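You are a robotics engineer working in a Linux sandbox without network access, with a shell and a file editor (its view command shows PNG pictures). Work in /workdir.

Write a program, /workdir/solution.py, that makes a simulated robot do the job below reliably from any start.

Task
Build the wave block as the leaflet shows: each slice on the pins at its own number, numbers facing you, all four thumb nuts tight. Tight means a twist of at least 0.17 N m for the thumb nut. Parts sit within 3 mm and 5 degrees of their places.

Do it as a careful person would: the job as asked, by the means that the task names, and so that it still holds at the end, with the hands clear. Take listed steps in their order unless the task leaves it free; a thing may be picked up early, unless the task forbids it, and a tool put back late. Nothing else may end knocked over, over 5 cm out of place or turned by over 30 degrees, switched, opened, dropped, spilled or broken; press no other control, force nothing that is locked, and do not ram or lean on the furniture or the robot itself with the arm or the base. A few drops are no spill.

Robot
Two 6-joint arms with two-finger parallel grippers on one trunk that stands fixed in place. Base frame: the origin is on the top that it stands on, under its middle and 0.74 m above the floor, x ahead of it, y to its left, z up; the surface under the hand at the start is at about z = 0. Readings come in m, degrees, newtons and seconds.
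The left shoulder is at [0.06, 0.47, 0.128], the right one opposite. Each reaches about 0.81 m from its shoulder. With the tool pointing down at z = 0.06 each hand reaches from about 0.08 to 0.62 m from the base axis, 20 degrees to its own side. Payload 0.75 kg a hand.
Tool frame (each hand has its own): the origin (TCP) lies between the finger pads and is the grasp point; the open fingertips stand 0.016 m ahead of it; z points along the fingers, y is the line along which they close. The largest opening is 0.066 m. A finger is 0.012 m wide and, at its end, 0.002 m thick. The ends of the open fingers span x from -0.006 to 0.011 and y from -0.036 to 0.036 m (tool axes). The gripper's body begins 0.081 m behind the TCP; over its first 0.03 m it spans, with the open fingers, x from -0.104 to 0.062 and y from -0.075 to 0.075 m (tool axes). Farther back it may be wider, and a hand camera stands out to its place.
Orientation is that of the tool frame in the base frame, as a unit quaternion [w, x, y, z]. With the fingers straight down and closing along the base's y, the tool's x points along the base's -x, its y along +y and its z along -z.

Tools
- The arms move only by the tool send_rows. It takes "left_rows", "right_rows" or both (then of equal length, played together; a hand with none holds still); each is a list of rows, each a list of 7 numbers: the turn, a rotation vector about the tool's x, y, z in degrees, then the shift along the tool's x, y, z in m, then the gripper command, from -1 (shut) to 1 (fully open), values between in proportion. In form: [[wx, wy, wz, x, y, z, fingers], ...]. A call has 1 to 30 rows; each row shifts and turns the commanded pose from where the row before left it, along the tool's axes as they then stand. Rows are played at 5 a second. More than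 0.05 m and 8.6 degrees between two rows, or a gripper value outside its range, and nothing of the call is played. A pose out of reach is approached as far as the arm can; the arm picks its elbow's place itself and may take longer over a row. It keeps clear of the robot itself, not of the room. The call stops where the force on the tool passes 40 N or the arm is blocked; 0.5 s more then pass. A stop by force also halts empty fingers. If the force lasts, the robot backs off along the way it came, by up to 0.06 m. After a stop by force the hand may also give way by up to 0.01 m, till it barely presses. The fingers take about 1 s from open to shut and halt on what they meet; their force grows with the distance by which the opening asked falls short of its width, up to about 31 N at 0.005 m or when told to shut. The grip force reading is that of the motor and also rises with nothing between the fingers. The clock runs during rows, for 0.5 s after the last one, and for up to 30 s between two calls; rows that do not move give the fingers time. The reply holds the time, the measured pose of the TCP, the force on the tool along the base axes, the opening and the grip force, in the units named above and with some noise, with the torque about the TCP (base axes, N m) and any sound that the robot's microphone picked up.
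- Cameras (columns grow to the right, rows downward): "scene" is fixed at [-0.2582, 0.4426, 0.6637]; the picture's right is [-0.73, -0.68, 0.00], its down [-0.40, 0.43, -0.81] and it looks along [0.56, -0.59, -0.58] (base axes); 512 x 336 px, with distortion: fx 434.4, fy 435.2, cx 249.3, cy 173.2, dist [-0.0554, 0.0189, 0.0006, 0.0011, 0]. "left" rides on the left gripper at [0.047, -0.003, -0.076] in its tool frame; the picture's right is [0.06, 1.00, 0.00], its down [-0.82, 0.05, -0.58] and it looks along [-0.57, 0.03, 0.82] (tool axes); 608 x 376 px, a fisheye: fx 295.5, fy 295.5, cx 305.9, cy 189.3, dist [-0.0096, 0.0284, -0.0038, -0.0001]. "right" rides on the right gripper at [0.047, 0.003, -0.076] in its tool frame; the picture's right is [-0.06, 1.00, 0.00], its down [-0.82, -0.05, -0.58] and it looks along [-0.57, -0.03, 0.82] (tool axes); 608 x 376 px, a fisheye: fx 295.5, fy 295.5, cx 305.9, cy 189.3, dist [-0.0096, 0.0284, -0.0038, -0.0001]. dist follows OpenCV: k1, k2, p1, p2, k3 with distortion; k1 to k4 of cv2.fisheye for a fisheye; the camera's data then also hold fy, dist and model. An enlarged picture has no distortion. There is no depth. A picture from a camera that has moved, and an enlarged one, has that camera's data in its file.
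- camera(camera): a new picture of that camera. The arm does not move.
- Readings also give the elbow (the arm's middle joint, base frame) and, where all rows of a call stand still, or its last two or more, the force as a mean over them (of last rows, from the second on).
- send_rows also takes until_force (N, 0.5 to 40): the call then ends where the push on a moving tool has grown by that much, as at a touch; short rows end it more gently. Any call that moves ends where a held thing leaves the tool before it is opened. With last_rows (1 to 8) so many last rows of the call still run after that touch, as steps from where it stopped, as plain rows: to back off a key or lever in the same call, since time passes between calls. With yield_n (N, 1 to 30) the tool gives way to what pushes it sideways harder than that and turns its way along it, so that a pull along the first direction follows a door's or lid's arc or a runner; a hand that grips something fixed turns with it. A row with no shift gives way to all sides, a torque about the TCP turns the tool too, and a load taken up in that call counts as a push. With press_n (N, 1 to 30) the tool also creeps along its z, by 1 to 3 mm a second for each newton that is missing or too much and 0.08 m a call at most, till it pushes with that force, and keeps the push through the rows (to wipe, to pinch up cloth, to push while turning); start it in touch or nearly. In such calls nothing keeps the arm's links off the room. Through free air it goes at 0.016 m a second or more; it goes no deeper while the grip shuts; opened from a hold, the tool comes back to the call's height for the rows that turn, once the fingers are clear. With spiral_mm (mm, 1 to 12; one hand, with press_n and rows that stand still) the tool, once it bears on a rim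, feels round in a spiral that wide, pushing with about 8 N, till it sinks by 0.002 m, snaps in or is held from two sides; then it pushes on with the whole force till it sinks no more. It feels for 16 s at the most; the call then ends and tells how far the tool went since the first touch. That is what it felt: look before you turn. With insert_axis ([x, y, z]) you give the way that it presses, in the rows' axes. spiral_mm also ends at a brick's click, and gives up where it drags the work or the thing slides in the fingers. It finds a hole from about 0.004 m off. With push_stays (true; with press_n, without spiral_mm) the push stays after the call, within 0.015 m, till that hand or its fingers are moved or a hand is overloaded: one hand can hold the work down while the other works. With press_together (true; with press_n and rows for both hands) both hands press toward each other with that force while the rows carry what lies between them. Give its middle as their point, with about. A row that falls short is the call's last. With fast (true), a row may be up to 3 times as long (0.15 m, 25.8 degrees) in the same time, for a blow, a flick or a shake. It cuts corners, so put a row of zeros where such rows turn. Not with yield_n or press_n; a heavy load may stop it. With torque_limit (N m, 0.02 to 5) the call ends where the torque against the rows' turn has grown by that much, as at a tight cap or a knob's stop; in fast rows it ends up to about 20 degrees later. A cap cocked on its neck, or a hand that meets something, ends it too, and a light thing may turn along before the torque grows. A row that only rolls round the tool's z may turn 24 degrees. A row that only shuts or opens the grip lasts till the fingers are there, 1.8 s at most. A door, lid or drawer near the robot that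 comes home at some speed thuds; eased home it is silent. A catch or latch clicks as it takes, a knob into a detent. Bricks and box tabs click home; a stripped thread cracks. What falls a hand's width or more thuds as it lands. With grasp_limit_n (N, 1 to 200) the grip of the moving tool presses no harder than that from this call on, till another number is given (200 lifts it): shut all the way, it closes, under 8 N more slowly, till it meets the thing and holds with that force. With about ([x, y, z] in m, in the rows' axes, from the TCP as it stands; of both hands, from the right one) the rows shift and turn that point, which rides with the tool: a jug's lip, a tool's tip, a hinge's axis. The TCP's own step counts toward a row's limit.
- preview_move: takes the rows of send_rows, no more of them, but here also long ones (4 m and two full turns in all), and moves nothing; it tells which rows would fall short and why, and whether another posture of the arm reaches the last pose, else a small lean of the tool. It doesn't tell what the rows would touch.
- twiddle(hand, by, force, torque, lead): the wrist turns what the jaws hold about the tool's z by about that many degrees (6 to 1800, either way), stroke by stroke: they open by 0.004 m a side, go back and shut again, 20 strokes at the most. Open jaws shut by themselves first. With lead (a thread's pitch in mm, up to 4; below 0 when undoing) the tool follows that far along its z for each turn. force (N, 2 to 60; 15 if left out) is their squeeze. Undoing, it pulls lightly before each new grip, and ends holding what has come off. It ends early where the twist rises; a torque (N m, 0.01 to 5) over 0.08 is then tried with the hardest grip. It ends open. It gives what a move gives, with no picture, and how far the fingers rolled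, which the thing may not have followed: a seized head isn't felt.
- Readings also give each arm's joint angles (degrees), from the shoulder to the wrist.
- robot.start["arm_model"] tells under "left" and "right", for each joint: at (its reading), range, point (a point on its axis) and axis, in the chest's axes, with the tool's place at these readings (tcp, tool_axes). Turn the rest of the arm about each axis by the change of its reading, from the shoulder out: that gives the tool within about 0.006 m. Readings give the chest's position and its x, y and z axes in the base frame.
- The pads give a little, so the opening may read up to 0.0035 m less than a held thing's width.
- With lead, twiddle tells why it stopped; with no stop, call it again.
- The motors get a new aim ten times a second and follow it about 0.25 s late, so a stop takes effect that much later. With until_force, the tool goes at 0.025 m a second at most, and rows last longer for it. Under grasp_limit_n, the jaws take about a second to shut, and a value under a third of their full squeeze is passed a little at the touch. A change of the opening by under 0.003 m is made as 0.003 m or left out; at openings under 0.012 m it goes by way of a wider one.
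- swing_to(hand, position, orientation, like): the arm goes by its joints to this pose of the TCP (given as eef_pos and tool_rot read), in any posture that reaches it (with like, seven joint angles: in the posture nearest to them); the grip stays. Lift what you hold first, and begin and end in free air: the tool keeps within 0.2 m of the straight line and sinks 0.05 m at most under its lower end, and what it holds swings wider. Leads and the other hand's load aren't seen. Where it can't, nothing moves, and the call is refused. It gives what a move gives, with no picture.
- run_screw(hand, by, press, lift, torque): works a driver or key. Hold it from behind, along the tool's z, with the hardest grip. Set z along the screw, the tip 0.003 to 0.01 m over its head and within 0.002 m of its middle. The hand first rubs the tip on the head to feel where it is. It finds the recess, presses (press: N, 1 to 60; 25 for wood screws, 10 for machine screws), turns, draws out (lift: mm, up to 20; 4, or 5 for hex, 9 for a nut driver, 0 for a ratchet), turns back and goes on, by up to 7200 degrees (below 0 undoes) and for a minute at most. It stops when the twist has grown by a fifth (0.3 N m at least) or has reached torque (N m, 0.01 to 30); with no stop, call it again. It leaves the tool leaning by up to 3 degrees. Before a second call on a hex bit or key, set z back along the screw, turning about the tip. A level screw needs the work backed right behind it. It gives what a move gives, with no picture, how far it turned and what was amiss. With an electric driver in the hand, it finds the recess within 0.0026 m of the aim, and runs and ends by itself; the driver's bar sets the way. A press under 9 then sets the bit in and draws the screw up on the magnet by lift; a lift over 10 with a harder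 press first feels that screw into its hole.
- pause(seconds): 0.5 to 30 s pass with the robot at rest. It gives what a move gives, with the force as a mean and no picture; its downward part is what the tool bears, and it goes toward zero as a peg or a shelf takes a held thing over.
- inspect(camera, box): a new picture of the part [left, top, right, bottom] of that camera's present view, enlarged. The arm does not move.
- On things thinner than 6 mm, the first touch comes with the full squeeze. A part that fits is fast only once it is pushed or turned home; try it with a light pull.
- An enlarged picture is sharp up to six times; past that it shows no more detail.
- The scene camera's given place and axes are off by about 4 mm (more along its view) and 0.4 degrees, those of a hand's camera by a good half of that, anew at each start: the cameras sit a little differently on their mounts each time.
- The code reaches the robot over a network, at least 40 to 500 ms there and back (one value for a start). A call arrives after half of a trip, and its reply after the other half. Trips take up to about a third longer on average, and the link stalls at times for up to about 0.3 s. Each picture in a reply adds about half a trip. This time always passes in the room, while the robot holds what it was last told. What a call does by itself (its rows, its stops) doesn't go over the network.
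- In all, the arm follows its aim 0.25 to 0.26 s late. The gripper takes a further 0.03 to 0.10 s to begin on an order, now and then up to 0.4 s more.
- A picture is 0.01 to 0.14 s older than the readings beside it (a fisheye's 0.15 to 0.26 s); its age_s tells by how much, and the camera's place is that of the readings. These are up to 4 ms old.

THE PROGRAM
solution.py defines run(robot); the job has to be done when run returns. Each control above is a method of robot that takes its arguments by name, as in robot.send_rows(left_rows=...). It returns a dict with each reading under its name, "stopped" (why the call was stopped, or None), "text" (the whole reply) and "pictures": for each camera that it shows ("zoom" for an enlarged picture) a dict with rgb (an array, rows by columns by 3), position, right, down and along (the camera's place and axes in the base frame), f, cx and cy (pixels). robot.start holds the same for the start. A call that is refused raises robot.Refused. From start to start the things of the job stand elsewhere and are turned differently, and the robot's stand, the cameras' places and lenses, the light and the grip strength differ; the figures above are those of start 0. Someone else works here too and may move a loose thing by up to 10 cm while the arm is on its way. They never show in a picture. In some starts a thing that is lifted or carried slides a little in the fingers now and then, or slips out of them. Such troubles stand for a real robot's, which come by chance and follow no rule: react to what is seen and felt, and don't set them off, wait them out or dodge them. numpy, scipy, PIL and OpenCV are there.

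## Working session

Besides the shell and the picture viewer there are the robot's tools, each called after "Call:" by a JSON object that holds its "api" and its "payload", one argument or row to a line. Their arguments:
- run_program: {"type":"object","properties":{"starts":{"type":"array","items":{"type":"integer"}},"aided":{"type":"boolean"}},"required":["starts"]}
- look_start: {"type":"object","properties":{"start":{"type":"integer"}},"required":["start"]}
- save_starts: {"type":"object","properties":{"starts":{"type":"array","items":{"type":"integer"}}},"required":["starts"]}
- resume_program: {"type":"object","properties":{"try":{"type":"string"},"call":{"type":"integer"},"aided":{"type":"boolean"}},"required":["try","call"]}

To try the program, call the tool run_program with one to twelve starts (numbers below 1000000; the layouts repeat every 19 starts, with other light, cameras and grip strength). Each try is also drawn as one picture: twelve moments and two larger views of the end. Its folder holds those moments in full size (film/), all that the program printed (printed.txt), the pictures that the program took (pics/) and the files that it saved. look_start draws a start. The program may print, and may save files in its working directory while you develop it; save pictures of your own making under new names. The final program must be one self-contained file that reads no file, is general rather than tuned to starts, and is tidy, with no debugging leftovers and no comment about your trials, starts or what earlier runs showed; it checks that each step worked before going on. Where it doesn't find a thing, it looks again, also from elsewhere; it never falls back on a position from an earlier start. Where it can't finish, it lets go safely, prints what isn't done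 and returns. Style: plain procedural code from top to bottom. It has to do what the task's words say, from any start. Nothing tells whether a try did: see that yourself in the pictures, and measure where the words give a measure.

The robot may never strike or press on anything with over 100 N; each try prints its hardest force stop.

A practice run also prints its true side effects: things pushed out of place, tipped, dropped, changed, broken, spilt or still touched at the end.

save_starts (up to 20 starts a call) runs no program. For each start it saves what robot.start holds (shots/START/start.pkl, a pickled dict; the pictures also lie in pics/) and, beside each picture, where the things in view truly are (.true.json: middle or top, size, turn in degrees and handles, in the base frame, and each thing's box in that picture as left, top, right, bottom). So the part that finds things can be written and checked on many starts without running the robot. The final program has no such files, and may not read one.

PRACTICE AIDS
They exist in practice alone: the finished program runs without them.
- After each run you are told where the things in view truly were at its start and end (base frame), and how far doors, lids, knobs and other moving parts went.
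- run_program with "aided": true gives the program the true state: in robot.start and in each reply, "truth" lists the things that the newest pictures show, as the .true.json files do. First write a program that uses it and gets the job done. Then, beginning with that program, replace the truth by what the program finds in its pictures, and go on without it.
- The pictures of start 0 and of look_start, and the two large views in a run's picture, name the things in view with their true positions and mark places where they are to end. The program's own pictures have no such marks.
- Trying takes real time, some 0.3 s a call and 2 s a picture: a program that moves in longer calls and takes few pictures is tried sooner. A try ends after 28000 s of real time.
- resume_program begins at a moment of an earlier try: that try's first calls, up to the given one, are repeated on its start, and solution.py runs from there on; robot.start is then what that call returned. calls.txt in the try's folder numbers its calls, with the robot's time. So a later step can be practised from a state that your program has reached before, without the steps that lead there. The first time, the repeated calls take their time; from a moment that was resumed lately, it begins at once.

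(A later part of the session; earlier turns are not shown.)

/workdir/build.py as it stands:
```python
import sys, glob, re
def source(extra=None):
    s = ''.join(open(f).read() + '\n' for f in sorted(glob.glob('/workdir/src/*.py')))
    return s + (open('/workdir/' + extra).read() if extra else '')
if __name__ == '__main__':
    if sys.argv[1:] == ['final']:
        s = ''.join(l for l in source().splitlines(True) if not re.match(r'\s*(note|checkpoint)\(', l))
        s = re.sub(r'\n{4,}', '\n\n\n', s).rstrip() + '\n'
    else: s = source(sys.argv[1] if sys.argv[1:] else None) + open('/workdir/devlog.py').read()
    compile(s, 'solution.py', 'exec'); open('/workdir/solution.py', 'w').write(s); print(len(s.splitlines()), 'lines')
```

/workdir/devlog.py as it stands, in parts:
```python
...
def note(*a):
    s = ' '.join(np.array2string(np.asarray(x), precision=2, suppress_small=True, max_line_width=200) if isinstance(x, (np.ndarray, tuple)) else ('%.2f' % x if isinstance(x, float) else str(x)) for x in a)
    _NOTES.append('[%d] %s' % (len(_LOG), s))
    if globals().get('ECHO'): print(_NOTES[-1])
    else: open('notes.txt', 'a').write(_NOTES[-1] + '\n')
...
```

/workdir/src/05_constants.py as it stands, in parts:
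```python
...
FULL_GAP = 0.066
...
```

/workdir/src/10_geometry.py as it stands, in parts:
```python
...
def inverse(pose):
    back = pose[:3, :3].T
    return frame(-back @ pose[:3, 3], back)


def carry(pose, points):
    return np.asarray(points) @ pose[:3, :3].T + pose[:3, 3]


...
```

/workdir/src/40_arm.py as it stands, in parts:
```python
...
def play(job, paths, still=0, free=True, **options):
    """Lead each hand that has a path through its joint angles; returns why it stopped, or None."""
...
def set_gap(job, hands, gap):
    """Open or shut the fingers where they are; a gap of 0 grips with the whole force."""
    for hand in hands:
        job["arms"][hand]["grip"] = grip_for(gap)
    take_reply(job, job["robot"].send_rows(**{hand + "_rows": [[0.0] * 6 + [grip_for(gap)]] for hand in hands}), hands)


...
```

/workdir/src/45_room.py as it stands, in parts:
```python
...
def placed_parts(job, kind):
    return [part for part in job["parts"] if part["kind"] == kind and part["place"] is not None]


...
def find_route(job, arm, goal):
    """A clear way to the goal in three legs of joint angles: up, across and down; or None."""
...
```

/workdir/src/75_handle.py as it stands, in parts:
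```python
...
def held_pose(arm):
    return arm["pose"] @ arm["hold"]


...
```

View /workdir/v/sheet.png

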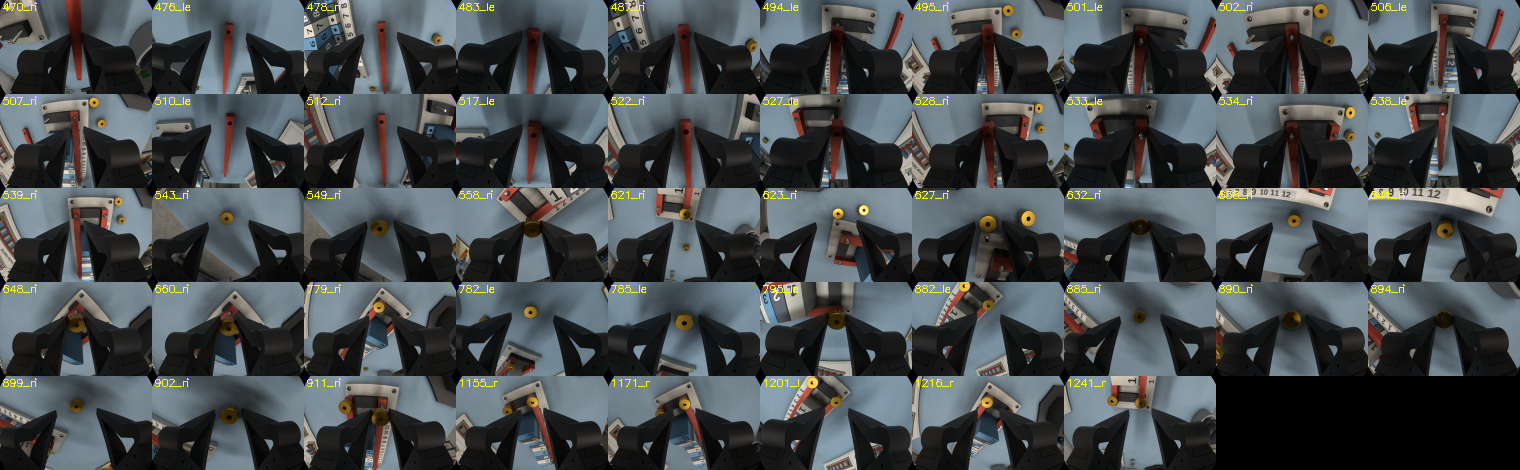

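```bash
cd /workdir; cat > x21.py <<'E'
_carry_to=carry_to; _INJ=set(); INJECT_KINDS=('spacer','nut')
def wanted(job, part):
    return (part['kind'], len(placed_parts(job, part['kind']))) if part['kind'] in INJECT_KINDS else None
def carry_to(job, hands, goal, careful):
    """practice only: the hand opens somewhere on its way"""
    arm=job['arms'][hands[0]]; part=arm['held']; key=wanted(job, part)
    if len(hands)==1 and key and key not in _INJ:
        route=find_route(job, arm, goal@inverse(arm['hold']))
        if route:
            _INJ.add(key)
            rng=np.random.default_rng(int(abs(job['plate'][0,3]*1e7))+len(_INJ))
            path=route[0]+route[1]+route[2]; k=int(rng.integers(1,len(path)+1))
            stop=play(job,{hands[0]:path[:k]},still=1)
            if stop: return stop
            note('INJECT slip',key,hands[0],k,len(path),held_pose(arm)[:3,3]*1000,carry(inverse(job['plate']),held_pose(arm)[:3,3])*1000)
            set_gap(job,hands,min(arm['grasp']['width']+0.008,FULL_GAP)); set_gap(job,hands,0.0)
            return 'slipped'
    return _carry_to(job,hands,goal,careful)
def go_over(job, nut): pass
E
python3 build.py x21.py
```

```text
2710 lines
```

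Call:
{"api": "run_program", "payload": {
  "starts": [240,241,242,243,244,245,246,247,248,249,250,251]
}}

```text
start 240: the program ran to its end; ended at 1834 s after 823 calls; force stops 5, the hardest at 60 N; side effects: none; picture: runs/055_start240/film.png
truly, at the start (base frame, m): contour slice middle [0.335, -0.439, 0.036], turned -87.0 degrees; contour slice middle [0.318, 0.224, 0.039], turned -53.0 degrees; contour slice middle [0.452, -0.505, 0.039], turned -81.0 degrees; contour slice middle [0.499, 0.138, 0.038], turned -105.0 degrees; contour slice middle [0.438, -0.423, 0.035], turned -100.0 degrees; contour slice middle [0.252, 0.089, 0.031], turned -106.0 degrees; contour slice middle [0.421, 0.247, 0.028], turned -102.0 degrees; contour slice middle [0.519, -0.424, 0.029], turned 171.0 degrees; contour slice middle [0.214, 0.184, 0.033], turned -100.0 degrees; contour slice middle [0.334, -0.496, 0.038], turned -63.0 degrees; contour slice middle [0.47, 0.041, 0.043], turned -102.0 degrees; contour slice middle [0.333, -0.375, 0.046], turned -93.0 degrees; spacer block middle [0.474, -0.073, 0.008], turned -147.0 degrees; clamp bar middle [0.355, -0.184, 0.008], turned -93.0 degrees; spacer block middle [0.48, -0.26, 0.008], turned -21.0 degrees; clamp bar middle [0.402, -0.123, 0.008], turned -92.0 degrees
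truly, at the end (base frame, m): contour slice middle [0.275, -0.04, 0.05], turned -90.0 degrees; contour slice middle [0.275, -0.06, 0.053], turned -90.0 degrees; contour slice middle [0.275, -0.078, 0.053], turned -90.0 degrees; contour slice middle [0.275, -0.097, 0.052], turned -90.0 degrees; contour slice middle [0.275, -0.116, 0.049], turned -90.0 degrees; contour slice middle [0.275, -0.135, 0.045], turned -90.0 degrees; contour slice middle [0.275, -0.154, 0.042], turned -90.0 degrees; contour slice middle [0.275, -0.173, 0.043], turned -90.0 degrees; contour slice middle [0.275, -0.192, 0.047], turned -90.0 degrees; contour slice middle [0.275, -0.211, 0.052], turned -90.0 degrees; contour slice middle [0.275, -0.23, 0.057], turned -90.0 degrees; contour slice middle [0.275, -0.249, 0.06], turned -90.0 degrees; spacer block middle [0.352, 0.063, 0.008], turned 35.0 degrees; clamp bar middle [0.165, -0.081, 0.008], turned -89.0 degrees; spacer block middle [0.275, 0.005, 0.022], turned -90.0 degrees; clamp bar middle [0.4, -0.006, 0.008], turned -85.0 degrees
Not done: 1 of the spacers not in place; 2 of the bars not in place; 4 of the nuts not in place.
calls 823 real 2646 cpu 510

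start 241: the program ran to its end; ended at 2295 s after 1108 calls; force stops 2, the hardest at 52 N; side effects: none; picture: runs/055_start241/film.png
truly, at the start (base frame, m): contour slice middle [0.323, -0.431, 0.036], turned -89.0 degrees; contour slice middle [0.206, 0.229, 0.039], turned -83.0 degrees; contour slice middle [0.448, -0.508, 0.039], turned -105.0 degrees; contour slice middle [0.435, 0.128, 0.038], turned -91.0 degrees; contour slice middle [0.426, -0.378, 0.035], turned -71.0 degrees; contour slice middle [0.305, 0.098, 0.031], turned -103.0 degrees; contour slice middle [0.387, 0.219, 0.028], turned 107.0 degrees; contour slice middle [0.49, -0.444, 0.029], turned -90.0 degrees; contour slice middle [0.313, 0.157, 0.033], turned -62.0 degrees; contour slice middle [0.311, -0.489, 0.038], turned -121.0 degrees; contour slice middle [0.421, 0.031, 0.043], turned -87.0 degrees; contour slice middle [0.312, -0.391, 0.046], turned -90.0 degrees; spacer block middle [0.422, -0.088, 0.008], turned -5.0 degrees; clamp bar middle [0.373, -0.158, 0.008], turned -92.0 degrees; spacer block middle [0.454, -0.277, 0.008], turned -21.0 degrees; clamp bar middle [0.507, 0.08, 0.008], turned 90.0 degrees
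truly, at the end (base frame, m): contour slice middle [0.275, -0.041, 0.05], turned -90.0 degrees; contour slice middle [0.275, -0.06, 0.053], turned -90.0 degrees; contour slice middle [0.275, -0.078, 0.053], turned -90.0 degrees; contour slice middle [0.275, -0.098, 0.052], turned -90.0 degrees; contour slice middle [0.275, -0.117, 0.049], turned -90.0 degrees; contour slice middle [0.275, -0.135, 0.045], turned -90.0 degrees; contour slice middle [0.275, -0.154, 0.042], turned -90.0 degrees; contour slice middle [0.275, -0.173, 0.043], turned -90.0 degrees; contour slice middle [0.275, -0.192, 0.047], turned -90.0 degrees; contour slice middle [0.275, -0.211, 0.052], turned -90.0 degrees; contour slice middle [0.275, -0.23, 0.057], turned -90.0 degrees; contour slice middle [0.275, -0.249, 0.06], turned -90.0 degrees; spacer block middle [0.276, 0.005, 0.022], turned -48.0 degrees; clamp bar middle [0.373, -0.158, 0.008], turned -92.0 degrees; spacer block middle [0.144, 0.015, 0.008], turned -46.0 degrees; clamp bar middle [0.507, 0.08, 0.008], turned 90.0 degrees
Not done: 2 of the spacers not in place; 2 of the bars not in place; 4 of the nuts not in place.
calls 1108 real 3221 cpu 654

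start 242: the program ran to its end; ended at 1044 s after 508 calls; force stops 11, the hardest at 64 N; side effects: head leaflet was pushed out of place; picture: runs/055_start242/film.png
truly, at the start (base frame, m): contour slice middle [0.382, -0.418, 0.036], turned 90.0 degrees; contour slice middle [0.322, 0.241, 0.039], turned -112.0 degrees; contour slice middle [0.481, -0.508, 0.039], turned -92.0 degrees; contour slice middle [0.466, 0.133, 0.038], turned -115.0 degrees; contour slice middle [0.435, -0.38, 0.035], turned -93.0 degrees; contour slice middle [0.254, 0.053, 0.031], turned -88.0 degrees; contour slice middle [0.486, 0.203, 0.028], turned 61.0 degrees; contour slice middle [0.589, -0.448, 0.029], turned 168.0 degrees; contour slice middle [0.363, 0.169, 0.033], turned -67.0 degrees; contour slice middle [0.385, -0.49, 0.038], turned -88.0 degrees; contour slice middle [0.459, 0.05, 0.043], turned -101.0 degrees; contour slice middle [0.429, -0.341, 0.046], turned -94.0 degrees; spacer block middle [0.468, -0.068, 0.008], turned -21.0 degrees; clamp bar middle [0.35, -0.149, 0.008], turned -87.0 degrees; spacer block middle [0.47, -0.178, 0.008], turned -39.0 degrees; clamp bar middle [0.409, -0.146, 0.008], turned -88.0 degrees
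truly, at the end (base frame, m): contour slice middle [0.275, -0.041, 0.05], turned -90.0 degrees; contour slice middle [0.275, -0.059, 0.053], turned -90.0 degrees; contour slice middle [0.275, -0.078, 0.053], turned -90.0 degrees; contour slice middle [0.275, -0.097, 0.052], turned -90.0 degrees; contour slice middle [0.275, -0.116, 0.049], turned -90.0 degrees; contour slice middle [0.275, -0.135, 0.045], turned -90.0 degrees; contour slice middle [0.275, -0.154, 0.042], turned -90.0 degrees; contour slice middle [0.275, -0.173, 0.043], turned -90.0 degrees; contour slice middle [0.275, -0.193, 0.047], turned -90.0 degrees; contour slice middle [0.275, -0.211, 0.052], turned -90.0 degrees; contour slice middle [0.275, -0.23, 0.057], turned -90.0 degrees; contour slice middle [0.275, -0.249, 0.06], turned -90.0 degrees; spacer block middle [0.275, 0.005, 0.022], turned 90.0 degrees; clamp bar middle [0.351, -0.149, 0.008], turned -87.0 degrees; spacer block middle [0.34, -0.231, 0.011], turned -88.0 degrees; clamp bar middle [0.409, -0.146, 0.008], turned -88.0 degrees
Not done: 1 of the spacers not in place; 2 of the bars not in place; 4 of the nuts not in place.
calls 508 real 1538 cpu 221

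start 243: the program ran to its end; ended at 2682 s after 1149 calls; force stops 0; side effects: none; picture: runs/055_start243/film.png
truly, at the start (base frame, m): contour slice middle [0.256, -0.415, 0.036], turned -86.0 degrees; contour slice middle [0.289, 0.228, 0.039], turned -60.0 degrees; contour slice middle [0.462, -0.5, 0.039], turned -92.0 degrees; contour slice middle [0.466, 0.12, 0.038], turned -78.0 degrees; contour slice middle [0.373, -0.427, 0.035], turned 103.0 degrees; contour slice middle [0.159, -0.006, 0.031], turned -128.0 degrees; contour slice middle [0.488, -0.43, 0.029], turned -20.0 degrees; contour slice middle [0.196, 0.072, 0.033], turned -91.0 degrees; contour slice middle [0.239, -0.495, 0.038], turned -116.0 degrees; contour slice middle [0.472, 0.057, 0.043], turned -78.0 degrees; contour slice middle [0.278, -0.359, 0.046], turned -118.0 degrees; spacer block middle [0.481, -0.096, 0.008], turned -162.0 degrees; clamp bar middle [0.367, -0.119, 0.008], turned -88.0 degrees; spacer block middle [0.48, -0.266, 0.008], turned 10.0 degrees; clamp bar middle [0.42, -0.143, 0.008], turned -85.0 degrees; thumb nut middle [0.107, 0.072, 0.008], turned -165.0 degrees
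truly, at the end (base frame, m): contour slice middle [0.275, -0.04, 0.05], turned -90.0 degrees; contour slice middle [0.275, -0.059, 0.053], turned -90.0 degrees; contour slice middle [0.275, -0.078, 0.053], turned -90.0 degrees; contour slice middle [0.275, -0.097, 0.052], turned -90.0 degrees; contour slice middle [0.275, -0.116, 0.049], turned -90.0 degrees; contour slice middle [0.275, -0.135, 0.045], turned -90.0 degrees; contour slice middle [0.275, -0.154, 0.042], turned -90.0 degrees; contour slice middle [0.275, -0.173, 0.043], turned -90.0 degrees; contour slice middle [0.275, -0.192, 0.047], turned -90.0 degrees; contour slice middle [0.275, -0.211, 0.052], turned -90.0 degrees; contour slice middle [0.275, -0.23, 0.057], turned -90.0 degrees; contour slice middle [0.275, -0.249, 0.06], turned -90.0 degrees; spacer block middle [0.275, 0.005, 0.021], turned 90.0 degrees; clamp bar middle [0.244, -0.144, 0.037], turned -90.0 degrees; spacer block middle [0.275, -0.294, 0.021], turned -90.0 degrees; clamp bar middle [0.306, -0.144, 0.037], turned -90.0 degrees
Not done: 2 of the nuts not in place.
calls 1149 real 3690 cpu 1015

start 244: the program ran to its end; ended at 2176 s after 1246 calls; force stops 0; side effects: none; picture: runs/055_start244/film.png
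truly, at the start (base frame, m): contour slice middle [0.31, -0.461, 0.036], turned -93.0 degrees; contour slice middle [0.224, 0.204, 0.039], turned -85.0 degrees; contour slice middle [0.42, -0.472, 0.039], turned -96.0 degrees; contour slice middle [0.433, 0.154, 0.038], turned -97.0 degrees; contour slice middle [0.403, -0.364, 0.035], turned -93.0 degrees; contour slice middle [0.313, 0.104, 0.031], turned -120.0 degrees; contour slice middle [0.553, 0.21, 0.028], turned 161.0 degrees; contour slice middle [0.514, -0.383, 0.029], turned -153.0 degrees; contour slice middle [0.332, 0.176, 0.033], turned -108.0 degrees; contour slice middle [0.304, -0.515, 0.038], turned -96.0 degrees; contour slice middle [0.437, 0.074, 0.043], turned -90.0 degrees; contour slice middle [0.28, -0.379, 0.046], turned -91.0 degrees; spacer block middle [0.472, -0.08, 0.008], turned -176.0 degrees; clamp bar middle [0.348, -0.173, 0.008], turned -95.0 degrees; spacer block middle [0.473, -0.259, 0.008], turned 19.0 degrees; clamp bar middle [0.414, -0.157, 0.008], turned -87.0 degrees
truly, at the end (base frame, m): contour slice middle [0.275, -0.04, 0.05], turned -90.0 degrees; contour slice middle [0.275, -0.059, 0.053], turned -90.0 degrees; contour slice middle [0.275, -0.078, 0.053], turned -90.0 degrees; contour slice middle [0.275, -0.097, 0.052], turned -90.0 degrees; contour slice middle [0.275, -0.116, 0.049], turned -90.0 degrees; contour slice middle [0.275, -0.135, 0.045], turned -90.0 degrees; contour slice middle [0.275, -0.154, 0.042], turned -90.0 degrees; contour slice middle [0.275, -0.173, 0.043], turned -90.0 degrees; contour slice middle [0.275, -0.192, 0.047], turned -90.0 degrees; contour slice middle [0.275, -0.211, 0.052], turned -90.0 degrees; contour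 slice middle [0.275, -0.23, 0.057], turned -90.0 degrees; contour slice middle [0.275, -0.249, 0.06], turned -90.0 degrees; spacer block middle [0.275, -0.294, 0.021], turned -90.0 degrees; clamp bar middle [0.245, -0.144, 0.036], turned -90.0 degrees; spacer block middle [0.276, 0.006, 0.021], turned -90.0 degrees; clamp bar middle [0.306, -0.146, 0.036], turned -90.0 degrees
The wave block is built and its four nuts are tight.
calls 1246 real 2397 cpu 144

start 245: the program ran to its end; ended at 2327 s after 1202 calls; force stops 0; side effects: none; picture: runs/055_start245/film.png
truly, at the start (base frame, m): contour slice middle [0.325, -0.448, 0.036], turned -100.0 degrees; contour slice middle [0.339, 0.2, 0.039], turned -78.0 degrees; contour slice middle [0.44, -0.385, 0.039], turned -89.0 degrees; contour slice middle [0.471, 0.123, 0.038], turned -81.0 degrees; contour slice middle [0.462, -0.348, 0.035], turned -94.0 degrees; contour slice middle [0.3, 0.065, 0.031], turned 114.0 degrees; contour slice middle [0.547, 0.228, 0.028], turned 132.0 degrees; contour slice middle [0.459, -0.468, 0.029], turned -87.0 degrees; contour slice middle [0.346, 0.126, 0.033], turned -104.0 degrees; contour slice middle [0.355, -0.516, 0.038], turned -80.0 degrees; contour slice middle [0.422, 0.065, 0.043], turned -107.0 degrees; contour slice middle [0.302, -0.381, 0.046], turned -105.0 degrees; spacer block middle [0.475, -0.056, 0.008], turned 22.0 degrees; clamp bar middle [0.359, -0.182, 0.008], turned -93.0 degrees; spacer block middle [0.491, -0.26, 0.008], turned 10.0 degrees; clamp bar middle [0.42, -0.148, 0.008], turned -92.0 degrees
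truly, at the end (base frame, m): contour slice middle [0.275, -0.04, 0.05], turned -90.0 degrees; contour slice middle [0.275, -0.059, 0.053], turned -90.0 degrees; contour slice middle [0.275, -0.078, 0.053], turned -90.0 degrees; contour slice middle [0.275, -0.098, 0.052], turned -90.0 degrees; contour slice middle [0.275, -0.116, 0.049], turned -90.0 degrees; contour slice middle [0.275, -0.135, 0.045], turned -90.0 degrees; contour slice middle [0.275, -0.154, 0.042], turned -90.0 degrees; contour slice middle [0.275, -0.173, 0.043], turned -90.0 degrees; contour slice middle [0.275, -0.192, 0.047], turned -90.0 degrees; contour slice middle [0.275, -0.211, 0.052], turned -90.0 degrees; contour slice middle [0.275, -0.23, 0.057], turned -90.0 degrees; contour slice middle [0.275, -0.249, 0.06], turned -90.0 degrees; spacer block middle [0.275, 0.005, 0.021], turned -90.0 degrees; clamp bar middle [0.305, -0.145, 0.036], turned -90.0 degrees; spacer block middle [0.274, -0.295, 0.021], turned -91.0 degrees; clamp bar middle [0.244, -0.145, 0.036], turned -90.0 degrees
The wave block is built and its four nuts are tight.
calls 1202 real 2816 cpu 214

start 246: the program ran to its end; ended at 1965 s after 1081 calls; force stops 0; side effects: none; picture: runs/055_start246/film.png
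truly, at the start (base frame, m): contour slice middle [0.292, -0.428, 0.036], turned -83.0 degrees; contour slice middle [0.31, 0.234, 0.039], turned -94.0 degrees; contour slice middle [0.479, -0.509, 0.039], turned -107.0 degrees; contour slice middle [0.504, 0.133, 0.038], turned -114.0 degrees; contour slice middle [0.456, -0.362, 0.035], turned 107.0 degrees; contour slice middle [0.35, 0.126, 0.031], turned -75.0 degrees; contour slice middle [0.367, 0.181, 0.028], turned -77.0 degrees; contour slice middle [0.362, -0.477, 0.029], turned -91.0 degrees; contour slice middle [0.191, 0.156, 0.033], turned -90.0 degrees; contour slice middle [0.267, -0.505, 0.038], turned -109.0 degrees; contour slice middle [0.441, 0.078, 0.043], turned -95.0 degrees; contour slice middle [0.349, -0.372, 0.046], turned -92.0 degrees; spacer block middle [0.471, -0.025, 0.008], turned 142.0 degrees; clamp bar middle [0.338, -0.108, 0.008], turned -88.0 degrees; spacer block middle [0.46, -0.251, 0.008], turned 153.0 degrees; clamp bar middle [0.395, -0.153, 0.008], turned -86.0 degrees
truly, at the end (base frame, m): contour slice middle [0.275, -0.04, 0.05], turned -90.0 degrees; contour slice middle [0.275, -0.059, 0.053], turned -90.0 degrees; contour slice middle [0.275, -0.078, 0.053], turned -90.0 degrees; contour slice middle [0.275, -0.097, 0.052], turned -90.0 degrees; contour slice middle [0.275, -0.116, 0.049], turned -90.0 degrees; contour slice middle [0.275, -0.135, 0.045], turned -90.0 degrees; contour slice middle [0.275, -0.154, 0.042], turned -90.0 degrees; contour slice middle [0.275, -0.174, 0.043], turned -90.0 degrees; contour slice middle [0.275, -0.192, 0.047], turned -90.0 degrees; contour slice middle [0.275, -0.211, 0.052], turned -90.0 degrees; contour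 slice middle [0.275, -0.23, 0.057], turned -90.0 degrees; contour slice middle [0.275, -0.25, 0.06], turned -90.0 degrees; spacer block middle [0.275, 0.005, 0.021], turned 90.0 degrees; clamp bar middle [0.306, -0.145, 0.036], turned -90.0 degrees; spacer block middle [0.275, -0.294, 0.021], turned -90.0 degrees; clamp bar middle [0.245, -0.145, 0.036], turned -90.0 degrees
The wave block is built and its four nuts are tight.
calls 1081 real 2110 cpu 110

start 247: the program ran to its end; ended at 1864 s after 696 calls; force stops 1, the hardest at 48 N; side effects: head leaflet was pushed out of place; picture: runs/055_start247/film.png
truly, at the start (base frame, m): contour slice middle [0.249, -0.432, 0.036], turned -83.0 degrees; contour slice middle [0.174, 0.072, 0.039], turned -68.0 degrees; contour slice middle [0.448, -0.496, 0.039], turned -101.0 degrees; contour slice middle [0.372, 0.139, 0.038], turned -89.0 degrees; contour slice middle [0.355, -0.42, 0.035], turned -177.0 degrees; contour slice middle [0.287, 0.071, 0.031], turned 53.0 degrees; contour slice middle [0.451, 0.197, 0.028], turned 111.0 degrees; contour slice middle [0.476, -0.426, 0.029], turned -53.0 degrees; contour slice middle [0.277, 0.174, 0.033], turned -96.0 degrees; contour slice middle [0.275, -0.478, 0.038], turned -93.0 degrees; contour slice middle [0.417, 0.103, 0.043], turned -89.0 degrees; contour slice middle [0.272, -0.385, 0.046], turned -93.0 degrees; spacer block middle [0.403, -0.056, 0.008], turned -176.0 degrees; clamp bar middle [0.315, -0.178, 0.008], turned -84.0 degrees; spacer block middle [0.409, -0.319, 0.008], turned -6.0 degrees; clamp bar middle [0.366, -0.149, 0.008], turned -89.0 degrees
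truly, at the end (base frame, m): contour slice middle [0.225, -0.04, 0.05], turned -90.0 degrees; contour slice middle [0.225, -0.059, 0.053], turned -90.0 degrees; contour slice middle [0.225, -0.078, 0.053], turned -90.0 degrees; contour slice middle [0.225, -0.097, 0.052], turned -90.0 degrees; contour slice middle [0.225, -0.116, 0.049], turned -90.0 degrees; contour slice middle [0.225, -0.135, 0.045], turned -90.0 degrees; contour slice middle [0.225, -0.154, 0.042], turned -90.0 degrees; contour slice middle [0.225, -0.173, 0.043], turned -90.0 degrees; contour slice middle [0.225, -0.192, 0.047], turned -90.0 degrees; contour slice middle [0.225, -0.211, 0.052], turned -90.0 degrees; contour slice middle [0.225, -0.23, 0.057], turned -90.0 degrees; contour slice middle [0.225, -0.25, 0.06], turned -90.0 degrees; spacer block middle [0.225, 0.005, 0.022], turned 90.0 degrees; clamp bar middle [0.315, -0.178, 0.008], turned -84.0 degrees; spacer block middle [0.15, -0.35, 0.011], turned 163.0 degrees; clamp bar middle [0.366, -0.149, 0.008], turned -89.0 degrees
Not done: 1 of the spacers not in place; 2 of the bars not in place; 4 of the nuts not in place.
calls 696 real 2765 cpu 656

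start 248: the program ran to its end; ended at 2195 s after 1071 calls; force stops 0; side effects: none; picture: runs/055_start248/film.png
truly, at the start (base frame, m): contour slice middle [0.441, -0.373, 0.036], turned -99.0 degrees; contour slice middle [0.291, 0.213, 0.039], turned -116.0 degrees; contour slice middle [0.56, -0.417, 0.039], turned -89.0 degrees; contour slice middle [0.444, 0.19, 0.038], turned -91.0 degrees; contour slice middle [0.341, -0.34, 0.035], turned 96.0 degrees; contour slice middle [0.3, 0.113, 0.031], turned -83.0 degrees; contour slice middle [0.622, 0.116, 0.028], turned 30.0 degrees; contour slice middle [0.304, -0.436, 0.029], turned -97.0 degrees; contour slice middle [0.413, 0.15, 0.033], turned -90.0 degrees; contour slice middle [0.258, -0.512, 0.038], turned -95.0 degrees; contour slice middle [0.44, 0.094, 0.043], turned -90.0 degrees; contour slice middle [0.227, -0.371, 0.046], turned -97.0 degrees; spacer block middle [0.47, 0.019, 0.008], turned -28.0 degrees; clamp bar middle [0.399, -0.136, 0.008], turned -90.0 degrees; spacer block middle [0.475, -0.217, 0.008], turned 8.0 degrees; clamp bar middle [0.347, -0.102, 0.008], turned -87.0 degrees
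truly, at the end (base frame, m): contour slice middle [0.275, -0.04, 0.05], turned -90.0 degrees; contour slice middle [0.275, -0.059, 0.053], turned -90.0 degrees; contour slice middle [0.275, -0.079, 0.053], turned -90.0 degrees; contour slice middle [0.275, -0.097, 0.052], turned -90.0 degrees; contour slice middle [0.275, -0.117, 0.049], turned -90.0 degrees; contour slice middle [0.275, -0.135, 0.045], turned -90.0 degrees; contour slice middle [0.275, -0.154, 0.042], turned -90.0 degrees; contour slice middle [0.275, -0.173, 0.043], turned -90.0 degrees; contour slice middle [0.275, -0.192, 0.047], turned -90.0 degrees; contour slice middle [0.275, -0.211, 0.052], turned -90.0 degrees; contour slice middle [0.275, -0.23, 0.057], turned -90.0 degrees; contour slice middle [0.275, -0.249, 0.06], turned -90.0 degrees; spacer block middle [0.275, 0.005, 0.021], turned -90.0 degrees; clamp bar middle [0.305, -0.144, 0.036], turned -90.0 degrees; spacer block middle [0.274, -0.296, 0.021], turned -90.0 degrees; clamp bar middle [0.244, -0.144, 0.036], turned -90.0 degrees
The wave block is built and its four nuts are tight.
calls 1071 real 2323 cpu 96

start 249: the program ran to its end; ended at 1972 s after 840 calls; force stops 0; side effects: none; picture: runs/055_start249/film.png
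truly, at the start (base frame, m): contour slice middle [0.327, -0.443, 0.036], turned -124.0 degrees; contour slice middle [0.262, 0.236, 0.039], turned -89.0 degrees; contour slice middle [0.466, -0.471, 0.039], turned -95.0 degrees; contour slice middle [0.507, 0.151, 0.038], turned -104.0 degrees; contour slice middle [0.446, -0.35, 0.035], turned -87.0 degrees; contour slice middle [0.227, 0.096, 0.031], turned -108.0 degrees; contour slice middle [0.381, 0.259, 0.028], turned -88.0 degrees; contour slice middle [0.429, -0.428, 0.029], turned -99.0 degrees; contour slice middle [0.254, 0.165, 0.033], turned -120.0 degrees; contour slice middle [0.25, -0.368, 0.038], turned -85.0 degrees; contour slice middle [0.464, 0.104, 0.043], turned -84.0 degrees; contour slice middle [0.35, -0.348, 0.046], turned -104.0 degrees; spacer block middle [0.471, 0.001, 0.008], turned 3.0 degrees; clamp bar middle [0.368, -0.129, 0.008], turned -89.0 degrees; spacer block middle [0.474, -0.258, 0.008], turned 0.0 degrees; clamp bar middle [0.415, -0.133, 0.008], turned -85.0 degrees
truly, at the end (base frame, m): contour slice middle [0.275, -0.041, 0.05], turned -90.0 degrees; contour slice middle [0.275, -0.059, 0.053], turned -90.0 degrees; contour slice middle [0.275, -0.078, 0.053], turned -90.0 degrees; contour slice middle [0.275, -0.098, 0.052], turned -90.0 degrees; contour slice middle [0.275, -0.116, 0.049], turned -90.0 degrees; contour slice middle [0.275, -0.135, 0.045], turned -90.0 degrees; contour slice middle [0.275, -0.154, 0.042], turned -90.0 degrees; contour slice middle [0.275, -0.173, 0.043], turned -90.0 degrees; contour slice middle [0.275, -0.192, 0.047], turned -90.0 degrees; contour slice middle [0.275, -0.211, 0.052], turned -90.0 degrees; contour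 slice middle [0.275, -0.23, 0.057], turned -90.0 degrees; contour slice middle [0.275, -0.249, 0.06], turned -90.0 degrees; spacer block middle [0.342, -0.03, 0.008], turned 177.0 degrees; clamp bar middle [0.179, 0.016, 0.008], turned -109.0 degrees; spacer block middle [0.276, 0.005, 0.022], turned -90.0 degrees; clamp bar middle [0.398, 0.002, 0.008], turned -70.0 degrees
Not done: 1 of the spacers not in place; 2 of the bars not in place; 4 of the nuts not in place.
calls 840 real 3001 cpu 694

start 250: the program ran to its end; ended at 2318 s after 1220 calls; force stops 0; side effects: none; picture: runs/055_start250/film.png
truly, at the start (base frame, m): contour slice middle [0.234, -0.349, 0.036], turned -108.0 degrees; contour slice middle [0.26, 0.197, 0.039], turned -100.0 degrees; contour slice middle [0.43, -0.48, 0.039], turned -110.0 degrees; contour slice middle [0.42, 0.154, 0.038], turned -93.0 degrees; contour slice middle [0.333, -0.448, 0.035], turned -77.0 degrees; contour slice middle [0.334, 0.061, 0.031], turned -84.0 degrees; contour slice middle [0.538, 0.162, 0.028], turned -121.0 degrees; contour slice middle [0.427, -0.409, 0.029], turned -119.0 degrees; contour slice middle [0.214, 0.093, 0.033], turned -69.0 degrees; contour slice middle [0.234, -0.512, 0.038], turned -87.0 degrees; contour slice middle [0.466, 0.082, 0.043], turned -54.0 degrees; contour slice middle [0.226, -0.424, 0.046], turned -116.0 degrees; spacer block middle [0.473, -0.061, 0.008], turned -14.0 degrees; clamp bar middle [0.353, -0.132, 0.008], turned -93.0 degrees; spacer block middle [0.466, -0.211, 0.008], turned 165.0 degrees; clamp bar middle [0.407, -0.134, 0.008], turned -86.0 degrees
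truly, at the end (base frame, m): contour slice middle [0.275, -0.04, 0.05], turned -90.0 degrees; contour slice middle [0.275, -0.06, 0.053], turned -90.0 degrees; contour slice middle [0.275, -0.078, 0.053], turned -90.0 degrees; contour slice middle [0.275, -0.097, 0.052], turned -90.0 degrees; contour slice middle [0.275, -0.116, 0.049], turned -90.0 degrees; contour slice middle [0.275, -0.135, 0.045], turned -90.0 degrees; contour slice middle [0.275, -0.154, 0.042], turned -90.0 degrees; contour slice middle [0.275, -0.173, 0.043], turned -90.0 degrees; contour slice middle [0.275, -0.192, 0.047], turned -90.0 degrees; contour slice middle [0.275, -0.211, 0.052], turned -90.0 degrees; contour slice middle [0.275, -0.23, 0.057], turned -90.0 degrees; contour slice middle [0.275, -0.249, 0.06], turned -90.0 degrees; spacer block middle [0.275, 0.006, 0.021], turned -90.0 degrees; clamp bar middle [0.244, -0.144, 0.037], turned -90.0 degrees; spacer block middle [0.274, -0.295, 0.021], turned -90.0 degrees; clamp bar middle [0.305, -0.145, 0.036], turned -90.0 degrees
Not done: 1 of the nuts not in place.
calls 1220 real 2981 cpu 303

start 251: the program ran to its end; ended at 2025 s after 1162 calls; force stops 0; side effects: none; picture: runs/055_start251/film.png
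truly, at the start (base frame, m): contour slice middle [0.293, -0.4, 0.036], turned -74.0 degrees; contour slice middle [0.349, 0.225, 0.039], turned -106.0 degrees; contour slice middle [0.507, -0.481, 0.039], turned -96.0 degrees; contour slice middle [0.445, 0.139, 0.038], turned -109.0 degrees; contour slice middle [0.49, -0.362, 0.035], turned -2.0 degrees; contour slice middle [0.323, 0.135, 0.031], turned -67.0 degrees; contour slice middle [0.54, 0.177, 0.028], turned -154.0 degrees; contour slice middle [0.382, -0.495, 0.029], turned -98.0 degrees; contour slice middle [0.22, 0.066, 0.033], turned -59.0 degrees; contour slice middle [0.248, -0.506, 0.038], turned -75.0 degrees; contour slice middle [0.448, 0.047, 0.043], turned -87.0 degrees; contour slice middle [0.4, -0.378, 0.046], turned -114.0 degrees; spacer block middle [0.472, -0.137, 0.008], turned -10.0 degrees; clamp bar middle [0.374, -0.169, 0.008], turned -87.0 degrees; spacer block middle [0.477, -0.253, 0.008], turned 0.0 degrees; clamp bar middle [0.427, -0.156, 0.008], turned -91.0 degrees
truly, at the end (base frame, m): contour slice middle [0.275, -0.04, 0.05], turned -90.0 degrees; contour slice middle [0.275, -0.059, 0.053], turned -90.0 degrees; contour slice middle [0.275, -0.079, 0.053], turned -90.0 degrees; contour slice middle [0.275, -0.097, 0.052], turned -90.0 degrees; contour slice middle [0.275, -0.116, 0.049], turned -90.0 degrees; contour slice middle [0.275, -0.135, 0.045], turned -90.0 degrees; contour slice middle [0.275, -0.154, 0.042], turned -90.0 degrees; contour slice middle [0.275, -0.174, 0.043], turned -90.0 degrees; contour slice middle [0.275, -0.192, 0.047], turned -90.0 degrees; contour slice middle [0.275, -0.211, 0.052], turned -90.0 degrees; contour slice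 middle [0.275, -0.23, 0.057], turned -90.0 degrees; contour slice middle [0.275, -0.249, 0.06], turned -90.0 degrees; spacer block middle [0.275, -0.296, 0.021], turned -90.0 degrees; clamp bar middle [0.244, -0.144, 0.036], turned -90.0 degrees; spacer block middle [0.276, 0.004, 0.021], turned -90.0 degrees; clamp bar middle [0.306, -0.144, 0.036], turned -90.0 degrees
The wave block is built and its four nuts are tight.
calls 1162 real 2243 cpu 99
```

```bash
cd /workdir; cp final_054.py solution.py; for s in 240 242 247; do d=runs/055_start$s; echo "== $d"; awk '/INJECT/{p=1} p' $d/notes.txt | grep "INJECT\|no route\|stopped\|plan \|NOT PICK\|search_again\|below\|slide\|big miss\|missing\|put \|checkpoint sp\|backing\|no room" | cut -c1-150 | head -34; done
```

```text
== runs/055_start240
[383] INJECT slip ['spacer' '0'] left 6 15 [399.09 -65.48  80.35] [-79.93 127.64  80.35]
[397] search_again [ 0.4  -0.07] False 4 []
[397] search_again [ 0.4  -0.07] True 4 []
[397] missing {'spacer': 1} [[ 0.71  0.06]
[402] search_again [0.71 0.06] False 2 []
[402] search_again [0.71 0.06] True 2 []
[410] search_again [0.26 0.37] False 4 [('a spacer', 0, [0.263, 0.517], 0.63)]
[410] plan a spacer [0.26 0.52] cost 8.01 seat [0.27 0.  ] [('left', 25, 0, 22)]
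[416] NOT PICKED a spacer False
[416] plan a spacer [0.27 0.52] cost 11.01 seat [0.27 0.  ] [('left', 25, 0, 22)]
[421] NOT PICKED a spacer False
[421] plan a spacer [0.27 0.52] cost 12.07 table [0.14 0.02] [('left', 0, 0, 22)]
[424] stopped: stopped in row 2 (left hand): the force on the tool passed its limit at 40 N (the readings are from after the stop); the commanded pose
[424] NOT PICKED a spacer False
[424] plan a spacer [0.27 0.52] cost 12.77 table [0.14 0.02] [('left', 12, 0, 22)]
[429] NOT PICKED a spacer False
[429] plan a spacer [0.27 0.52] cost 13.50 table [0.14 0.  ] [('left', -12, 0, 22)]
[430] stopped: stopped in row 5 (left hand): the force on the tool passed its limit at 60 N (the readings are from after the stop); the commanded pose
[430] NOT PICKED a spacer False
[430] plan a spacer [0.27 0.52] cost 14.01 seat [0.27 0.  ] [('left', 25, 0, 22)]
[435] NOT PICKED a spacer False
[435] plan a spacer [0.27 0.52] cost 15.07 table [0.14 0.02] [('left', 0, 0, 22)]
[436] big miss left [ 0.51 -1.85  0.5   0.54  2.69 -3.6 ] [ 34.9   3.1 -12. ]
[438] stopped: stopped in row 2 (left hand): the force on the tool passed its limit at 40 N (the readings are from after the stop); the commanded pose
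[438] NOT PICKED a spacer False
[438] plan a spacer [0.27 0.52] cost 15.77 table [0.14 0.02] [('left', 12, 0, 22)]
[442] stopped: stopped in row 3 (left hand): the force on the tool passed its limit at 40 N (the readings are from after the stop); the commanded pose
[442] NOT PICKED a spacer False
[442] plan a spacer [0.27 0.52] cost 15.86 table [0.14 0.02] [('left', 25, 0, 22)]
[443] stopped: stopped in row 8 (left hand): the force on the tool passed its limit at 45 N (the readings are from after the stop); the commanded pose
[443] NOT PICKED a spacer False
[443] plan a spacer [0.27 0.52] cost 16.02 seat [0.27 0.  ] [('left', 25, 12, 22)]
[448] NOT PICKED a spacer False
[448] plan a spacer [0.27 0.52] cost 16.31 seat [0.27 0.  ] [('left', 25, -12, 22)]
== runs/055_start242
[421] INJECT slip ['spacer' '1'] right 16 26 [ 332.59 -250.3   122.53] [105.85  56.32 122.53]
[434] search_again [ 0.33 -0.25] False 4 []
[434] search_again [ 0.33 -0.25] True 4 []
[434] missing {'spacer': 1} [[ 0.67 -0.59]
[443] search_again [ 0.67 -0.59] False 4 []
[443] search_again [ 0.67 -0.59] True 4 []
[452] search_again [0.25 0.37] False 4 []
[452] search_again [0.25 0.37] True 4 []
[460] search_again [0.25 0.43] False 4 []
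[460] search_again [0.25 0.43] True 4 []
[469] search_again [0.66 0.42] False 4 [('a spacer', 2, [0.569, 0.457], 0.64)]
[469] plan a spacer [0.57 0.46] cost 2.20 tip [0.12 0.03] [('left', 37, 0, 15)]
[471] big miss left [-0.56  3.63  0.92  0.88  0.03 -4.34] [-16.3   1.8  34.3]
[471] NOT PICKED a spacer False
[471] plan a spacer [0.57 0.46] cost 2.23 tip [0.12 0.03] [('left', -37, 0, 15)]
[472] stopped: stopped in row 9 (left hand): the force on the tool passed its limit at 62 N (the readings are from after the stop); the commanded pose
[472] NOT PICKED a spacer False
[472] plan a spacer [0.57 0.46] cost 2.68 tip [0.12 0.03] [('left', -53, 0, 15)]
[473] stopped: stopped in row 4 (left hand): the force on the tool passed its limit at 46 N (the readings are from after the stop); the commanded pose
[473] NOT PICKED a spacer False
[473] plan a spacer [0.57 0.46] cost 5.20 tip [0.12 0.03] [('left', 37, 0, 15)]
[474] stopped: stopped in row 9 (left hand): the force on the tool passed its limit at 44 N (the readings are from after the stop); the commanded pose
[474] NOT PICKED a spacer False
[474] plan a spacer [0.57 0.46] cost 5.23 tip [0.12 0.03] [('left', -37, 0, 15)]
[475] stopped: stopped in row 8 (left hand): the arm was blocked (hand on something outside); the commanded pose is now the measured one
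[475] NOT PICKED a spacer False
[475] plan a spacer [0.57 0.46] cost 5.68 tip [0.12 0.03] [('left', -53, 0, 15)]
[476] stopped: stopped in row 4 (left hand): the force on the tool passed its limit at 55 N (the readings are from after the stop); the commanded pose
[476] NOT PICKED a spacer False
[476] plan a spacer [0.57 0.46] cost 6.15 table [0.12 0.03] [('left', 12, 0, 15)]
[479] stopped: stopped in row 2 (left hand): the force on the tool passed its limit at 46 N (the readings are from after the stop); the commanded pose
[479] NOT PICKED a spacer False
[479] plan a spacer [0.57 0.46] cost 5.88 table [0.12 0.03] [('left', 0, 0, 15)]
[481] NOT PICKED a spacer True
== runs/055_start247
[393] INJECT slip ['spacer' '0'] right 10 13 [157.68  95.27  37.94] [-241.82  -67.19   37.94]
[407] search_again [0.16 0.1 ] False 4 [('a spacer', 0, [0.157, 0.098], 0.83)]
[407] missing {'spacer': 0} [[0.21 0.43]]
[407] plan a spacer [0.16 0.1 ] cost 6.56 seat [0.22 0.  ] [('left', 25, 0, 22)]
[429] checkpoint spacer0
[429] plan a spacer [ 0.41 -0.32] cost 6.22 seat [ 0.22 -0.3 ] [('right', 25, 0, 22)]
[440] INJECT slip ['spacer' '1'] right 17 21 [ 224.61 -296.12  134.84] [149.2    1.88 134.84]
[453]   below a spacer 0.43 [-10.95   4.84  38.01  -0.32   0.09   0.74]
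[453] search_again [ 0.22 -0.3 ] False 4 []
[453] search_again [ 0.22 -0.3 ] True 4 []
[453] missing {'spacer': 1} [[0.21 0.43]]
[463] search_again [0.21 0.43] False 4 []
[463] search_again [0.21 0.43] True 4 []
[472] search_again [ 0.28 -0.28] False 4 []
[472] search_again [ 0.28 -0.28] True 4 []
[480] search_again [ 0.1  -0.28] False 4 []
[480] search_again [ 0.1  -0.28] True 4 []
[488] search_again [ 0.28 -0.46] False 4 []
[488] search_again [ 0.28 -0.46] True 4 []
[488] search_again [ 0.1  -0.46] False 0 []
[488] search_again [ 0.1  -0.46] True 0 []
[496] search_again [ 0.28 -0.1 ] False 4 []
[496] search_again [ 0.28 -0.1 ] True 4 []
[504] search_again [ 0.1 -0.1] False 4 []
[504] search_again [ 0.1 -0.1] True 4 []
[504] search_again [ 0.46 -0.28] False 0 []
[504] search_again [ 0.46 -0.28] True 0 []
[513] search_again [ 0.46 -0.46] False 4 []
[513] search_again [ 0.46 -0.46] True 4 []
[513] search_again [ 0.46 -0.1 ] False 0 []
[513] search_again [ 0.46 -0.1 ] True 0 []
[522] search_again [0.28 0.08] False 4 []
[522] search_again [0.28 0.08] True 4 []
[531] search_again [0.1  0.08] False 4 []
```

```bash
cd /workdir; ls; wc -l src/*.py; cmp solution.py final_054.py && echo same; ls runs | tail -30
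```

```text
an1.py
an2.py
an3.py
base0.py
build.py
cal1.pkl
cal1.py
cal2.py
cal3.pkl
cal3.py
cal4.py
cal5.py
dev.py
dev0.py
devlog.py
digits.pkl
e1.py
e2.py
e3.py
e4.py
e5.py
ed1.py
ed10.py
ed11.py
ed2.py
ed3.py
ed4.py
ed5.py
ed6.py
ed7.py
ed8.py
ed9.py
ev.sh
final_042.py
final_054.py
geo1.py
geo2.pkl
geo2.py
geo3.py
geo4.py
geo5.py
geo6.py
geo7.py
mc
mc.py
mc2.py
mc_bar.txt
mc_nut.txt
mc_old
mc_slice.txt
mc_spacer.txt
mode.txt
mont.py
nutview.py
o1.txt
o2.txt
pics
probeB.pkl
resume_from.txt
runs
searches.py
sheet.py
shots
solution.py
src
src_old1
src_old10
src_old11
src_old2
src_old3
src_old4
src_old5
src_old6
src_old7
src_old8
src_old9
st1.py
start0
sub.py
t1.py
t10.py
t11.py
t12.py
t13.py
t14.py
t15.py
t16.py
t17.py
t18.py
t19.py
t2.py
t20.py
t21.py
t22.py
t23.py
t24.py
t25.py
t26.py
t27.py
t28.py
t29.py
t3.py
t30.py
t31.py
t32.py
t33.py
t34.py
t35.py
t36.py
t37.py
t38.py
t39.py
t4.py
t40.py
t41.py
t42.py
t43.py
t44.py
t45.py
t46.py
t47.py
t48.py
t49.py
t5.py
t50.py
t51.py
t52.py
t53.py
t54.py
t55.py
t56.py
t57.py
t58.py
t59.py
t6.py
t60.py
t61.pkl
t61.py
t62.py
t63.py
t64.py
t65.py
t66.py
t67.py
t68.py
t69.py
t7.py
t70.py
t71.py
t72.py
t73.py
t74.py
t75.py
t76.py
t77.py
t78.py
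t8.py
t9.py
unused.py
v
v.png
x1.py
x10.py
x11.py
x12.py
x13.py
x14.py
x15.py
x16.py
x17.py
x18.py
x19.py
x2.py
x20.py
x21.py
x3.py
x4.py
x5.py
x6.py
x7.py
x8.py
x9.py
     8 src/00_head.py
   121 src/05_constants.py
   115 src/10_geometry.py
   225 src/20_shapes.py
   101 src/30_fit.py
   203 src/40_arm.py
   251 src/45_room.py
   142 src/50_camera.py
   313 src/60_find.py
   359 src/70_plan.py
   318 src/75_handle.py
   138 src/80_nuts.py
   119 src/85_recover.py
   204 src/89_job.py
  2617 total
same
053_start234
053_start235
053_start236
053_start237
053_start238
053_start239
054_start253
054_start254
054_start255
054_start256
054_start257
054_start258
054_start259
054_start260
054_start261
054_start262
054_start263
054_start264
055_start240
055_start241
055_start242
055_start243
055_start244
055_start245
055_start246
055_start247
055_start248
055_start249
055_start250
055_start251
```

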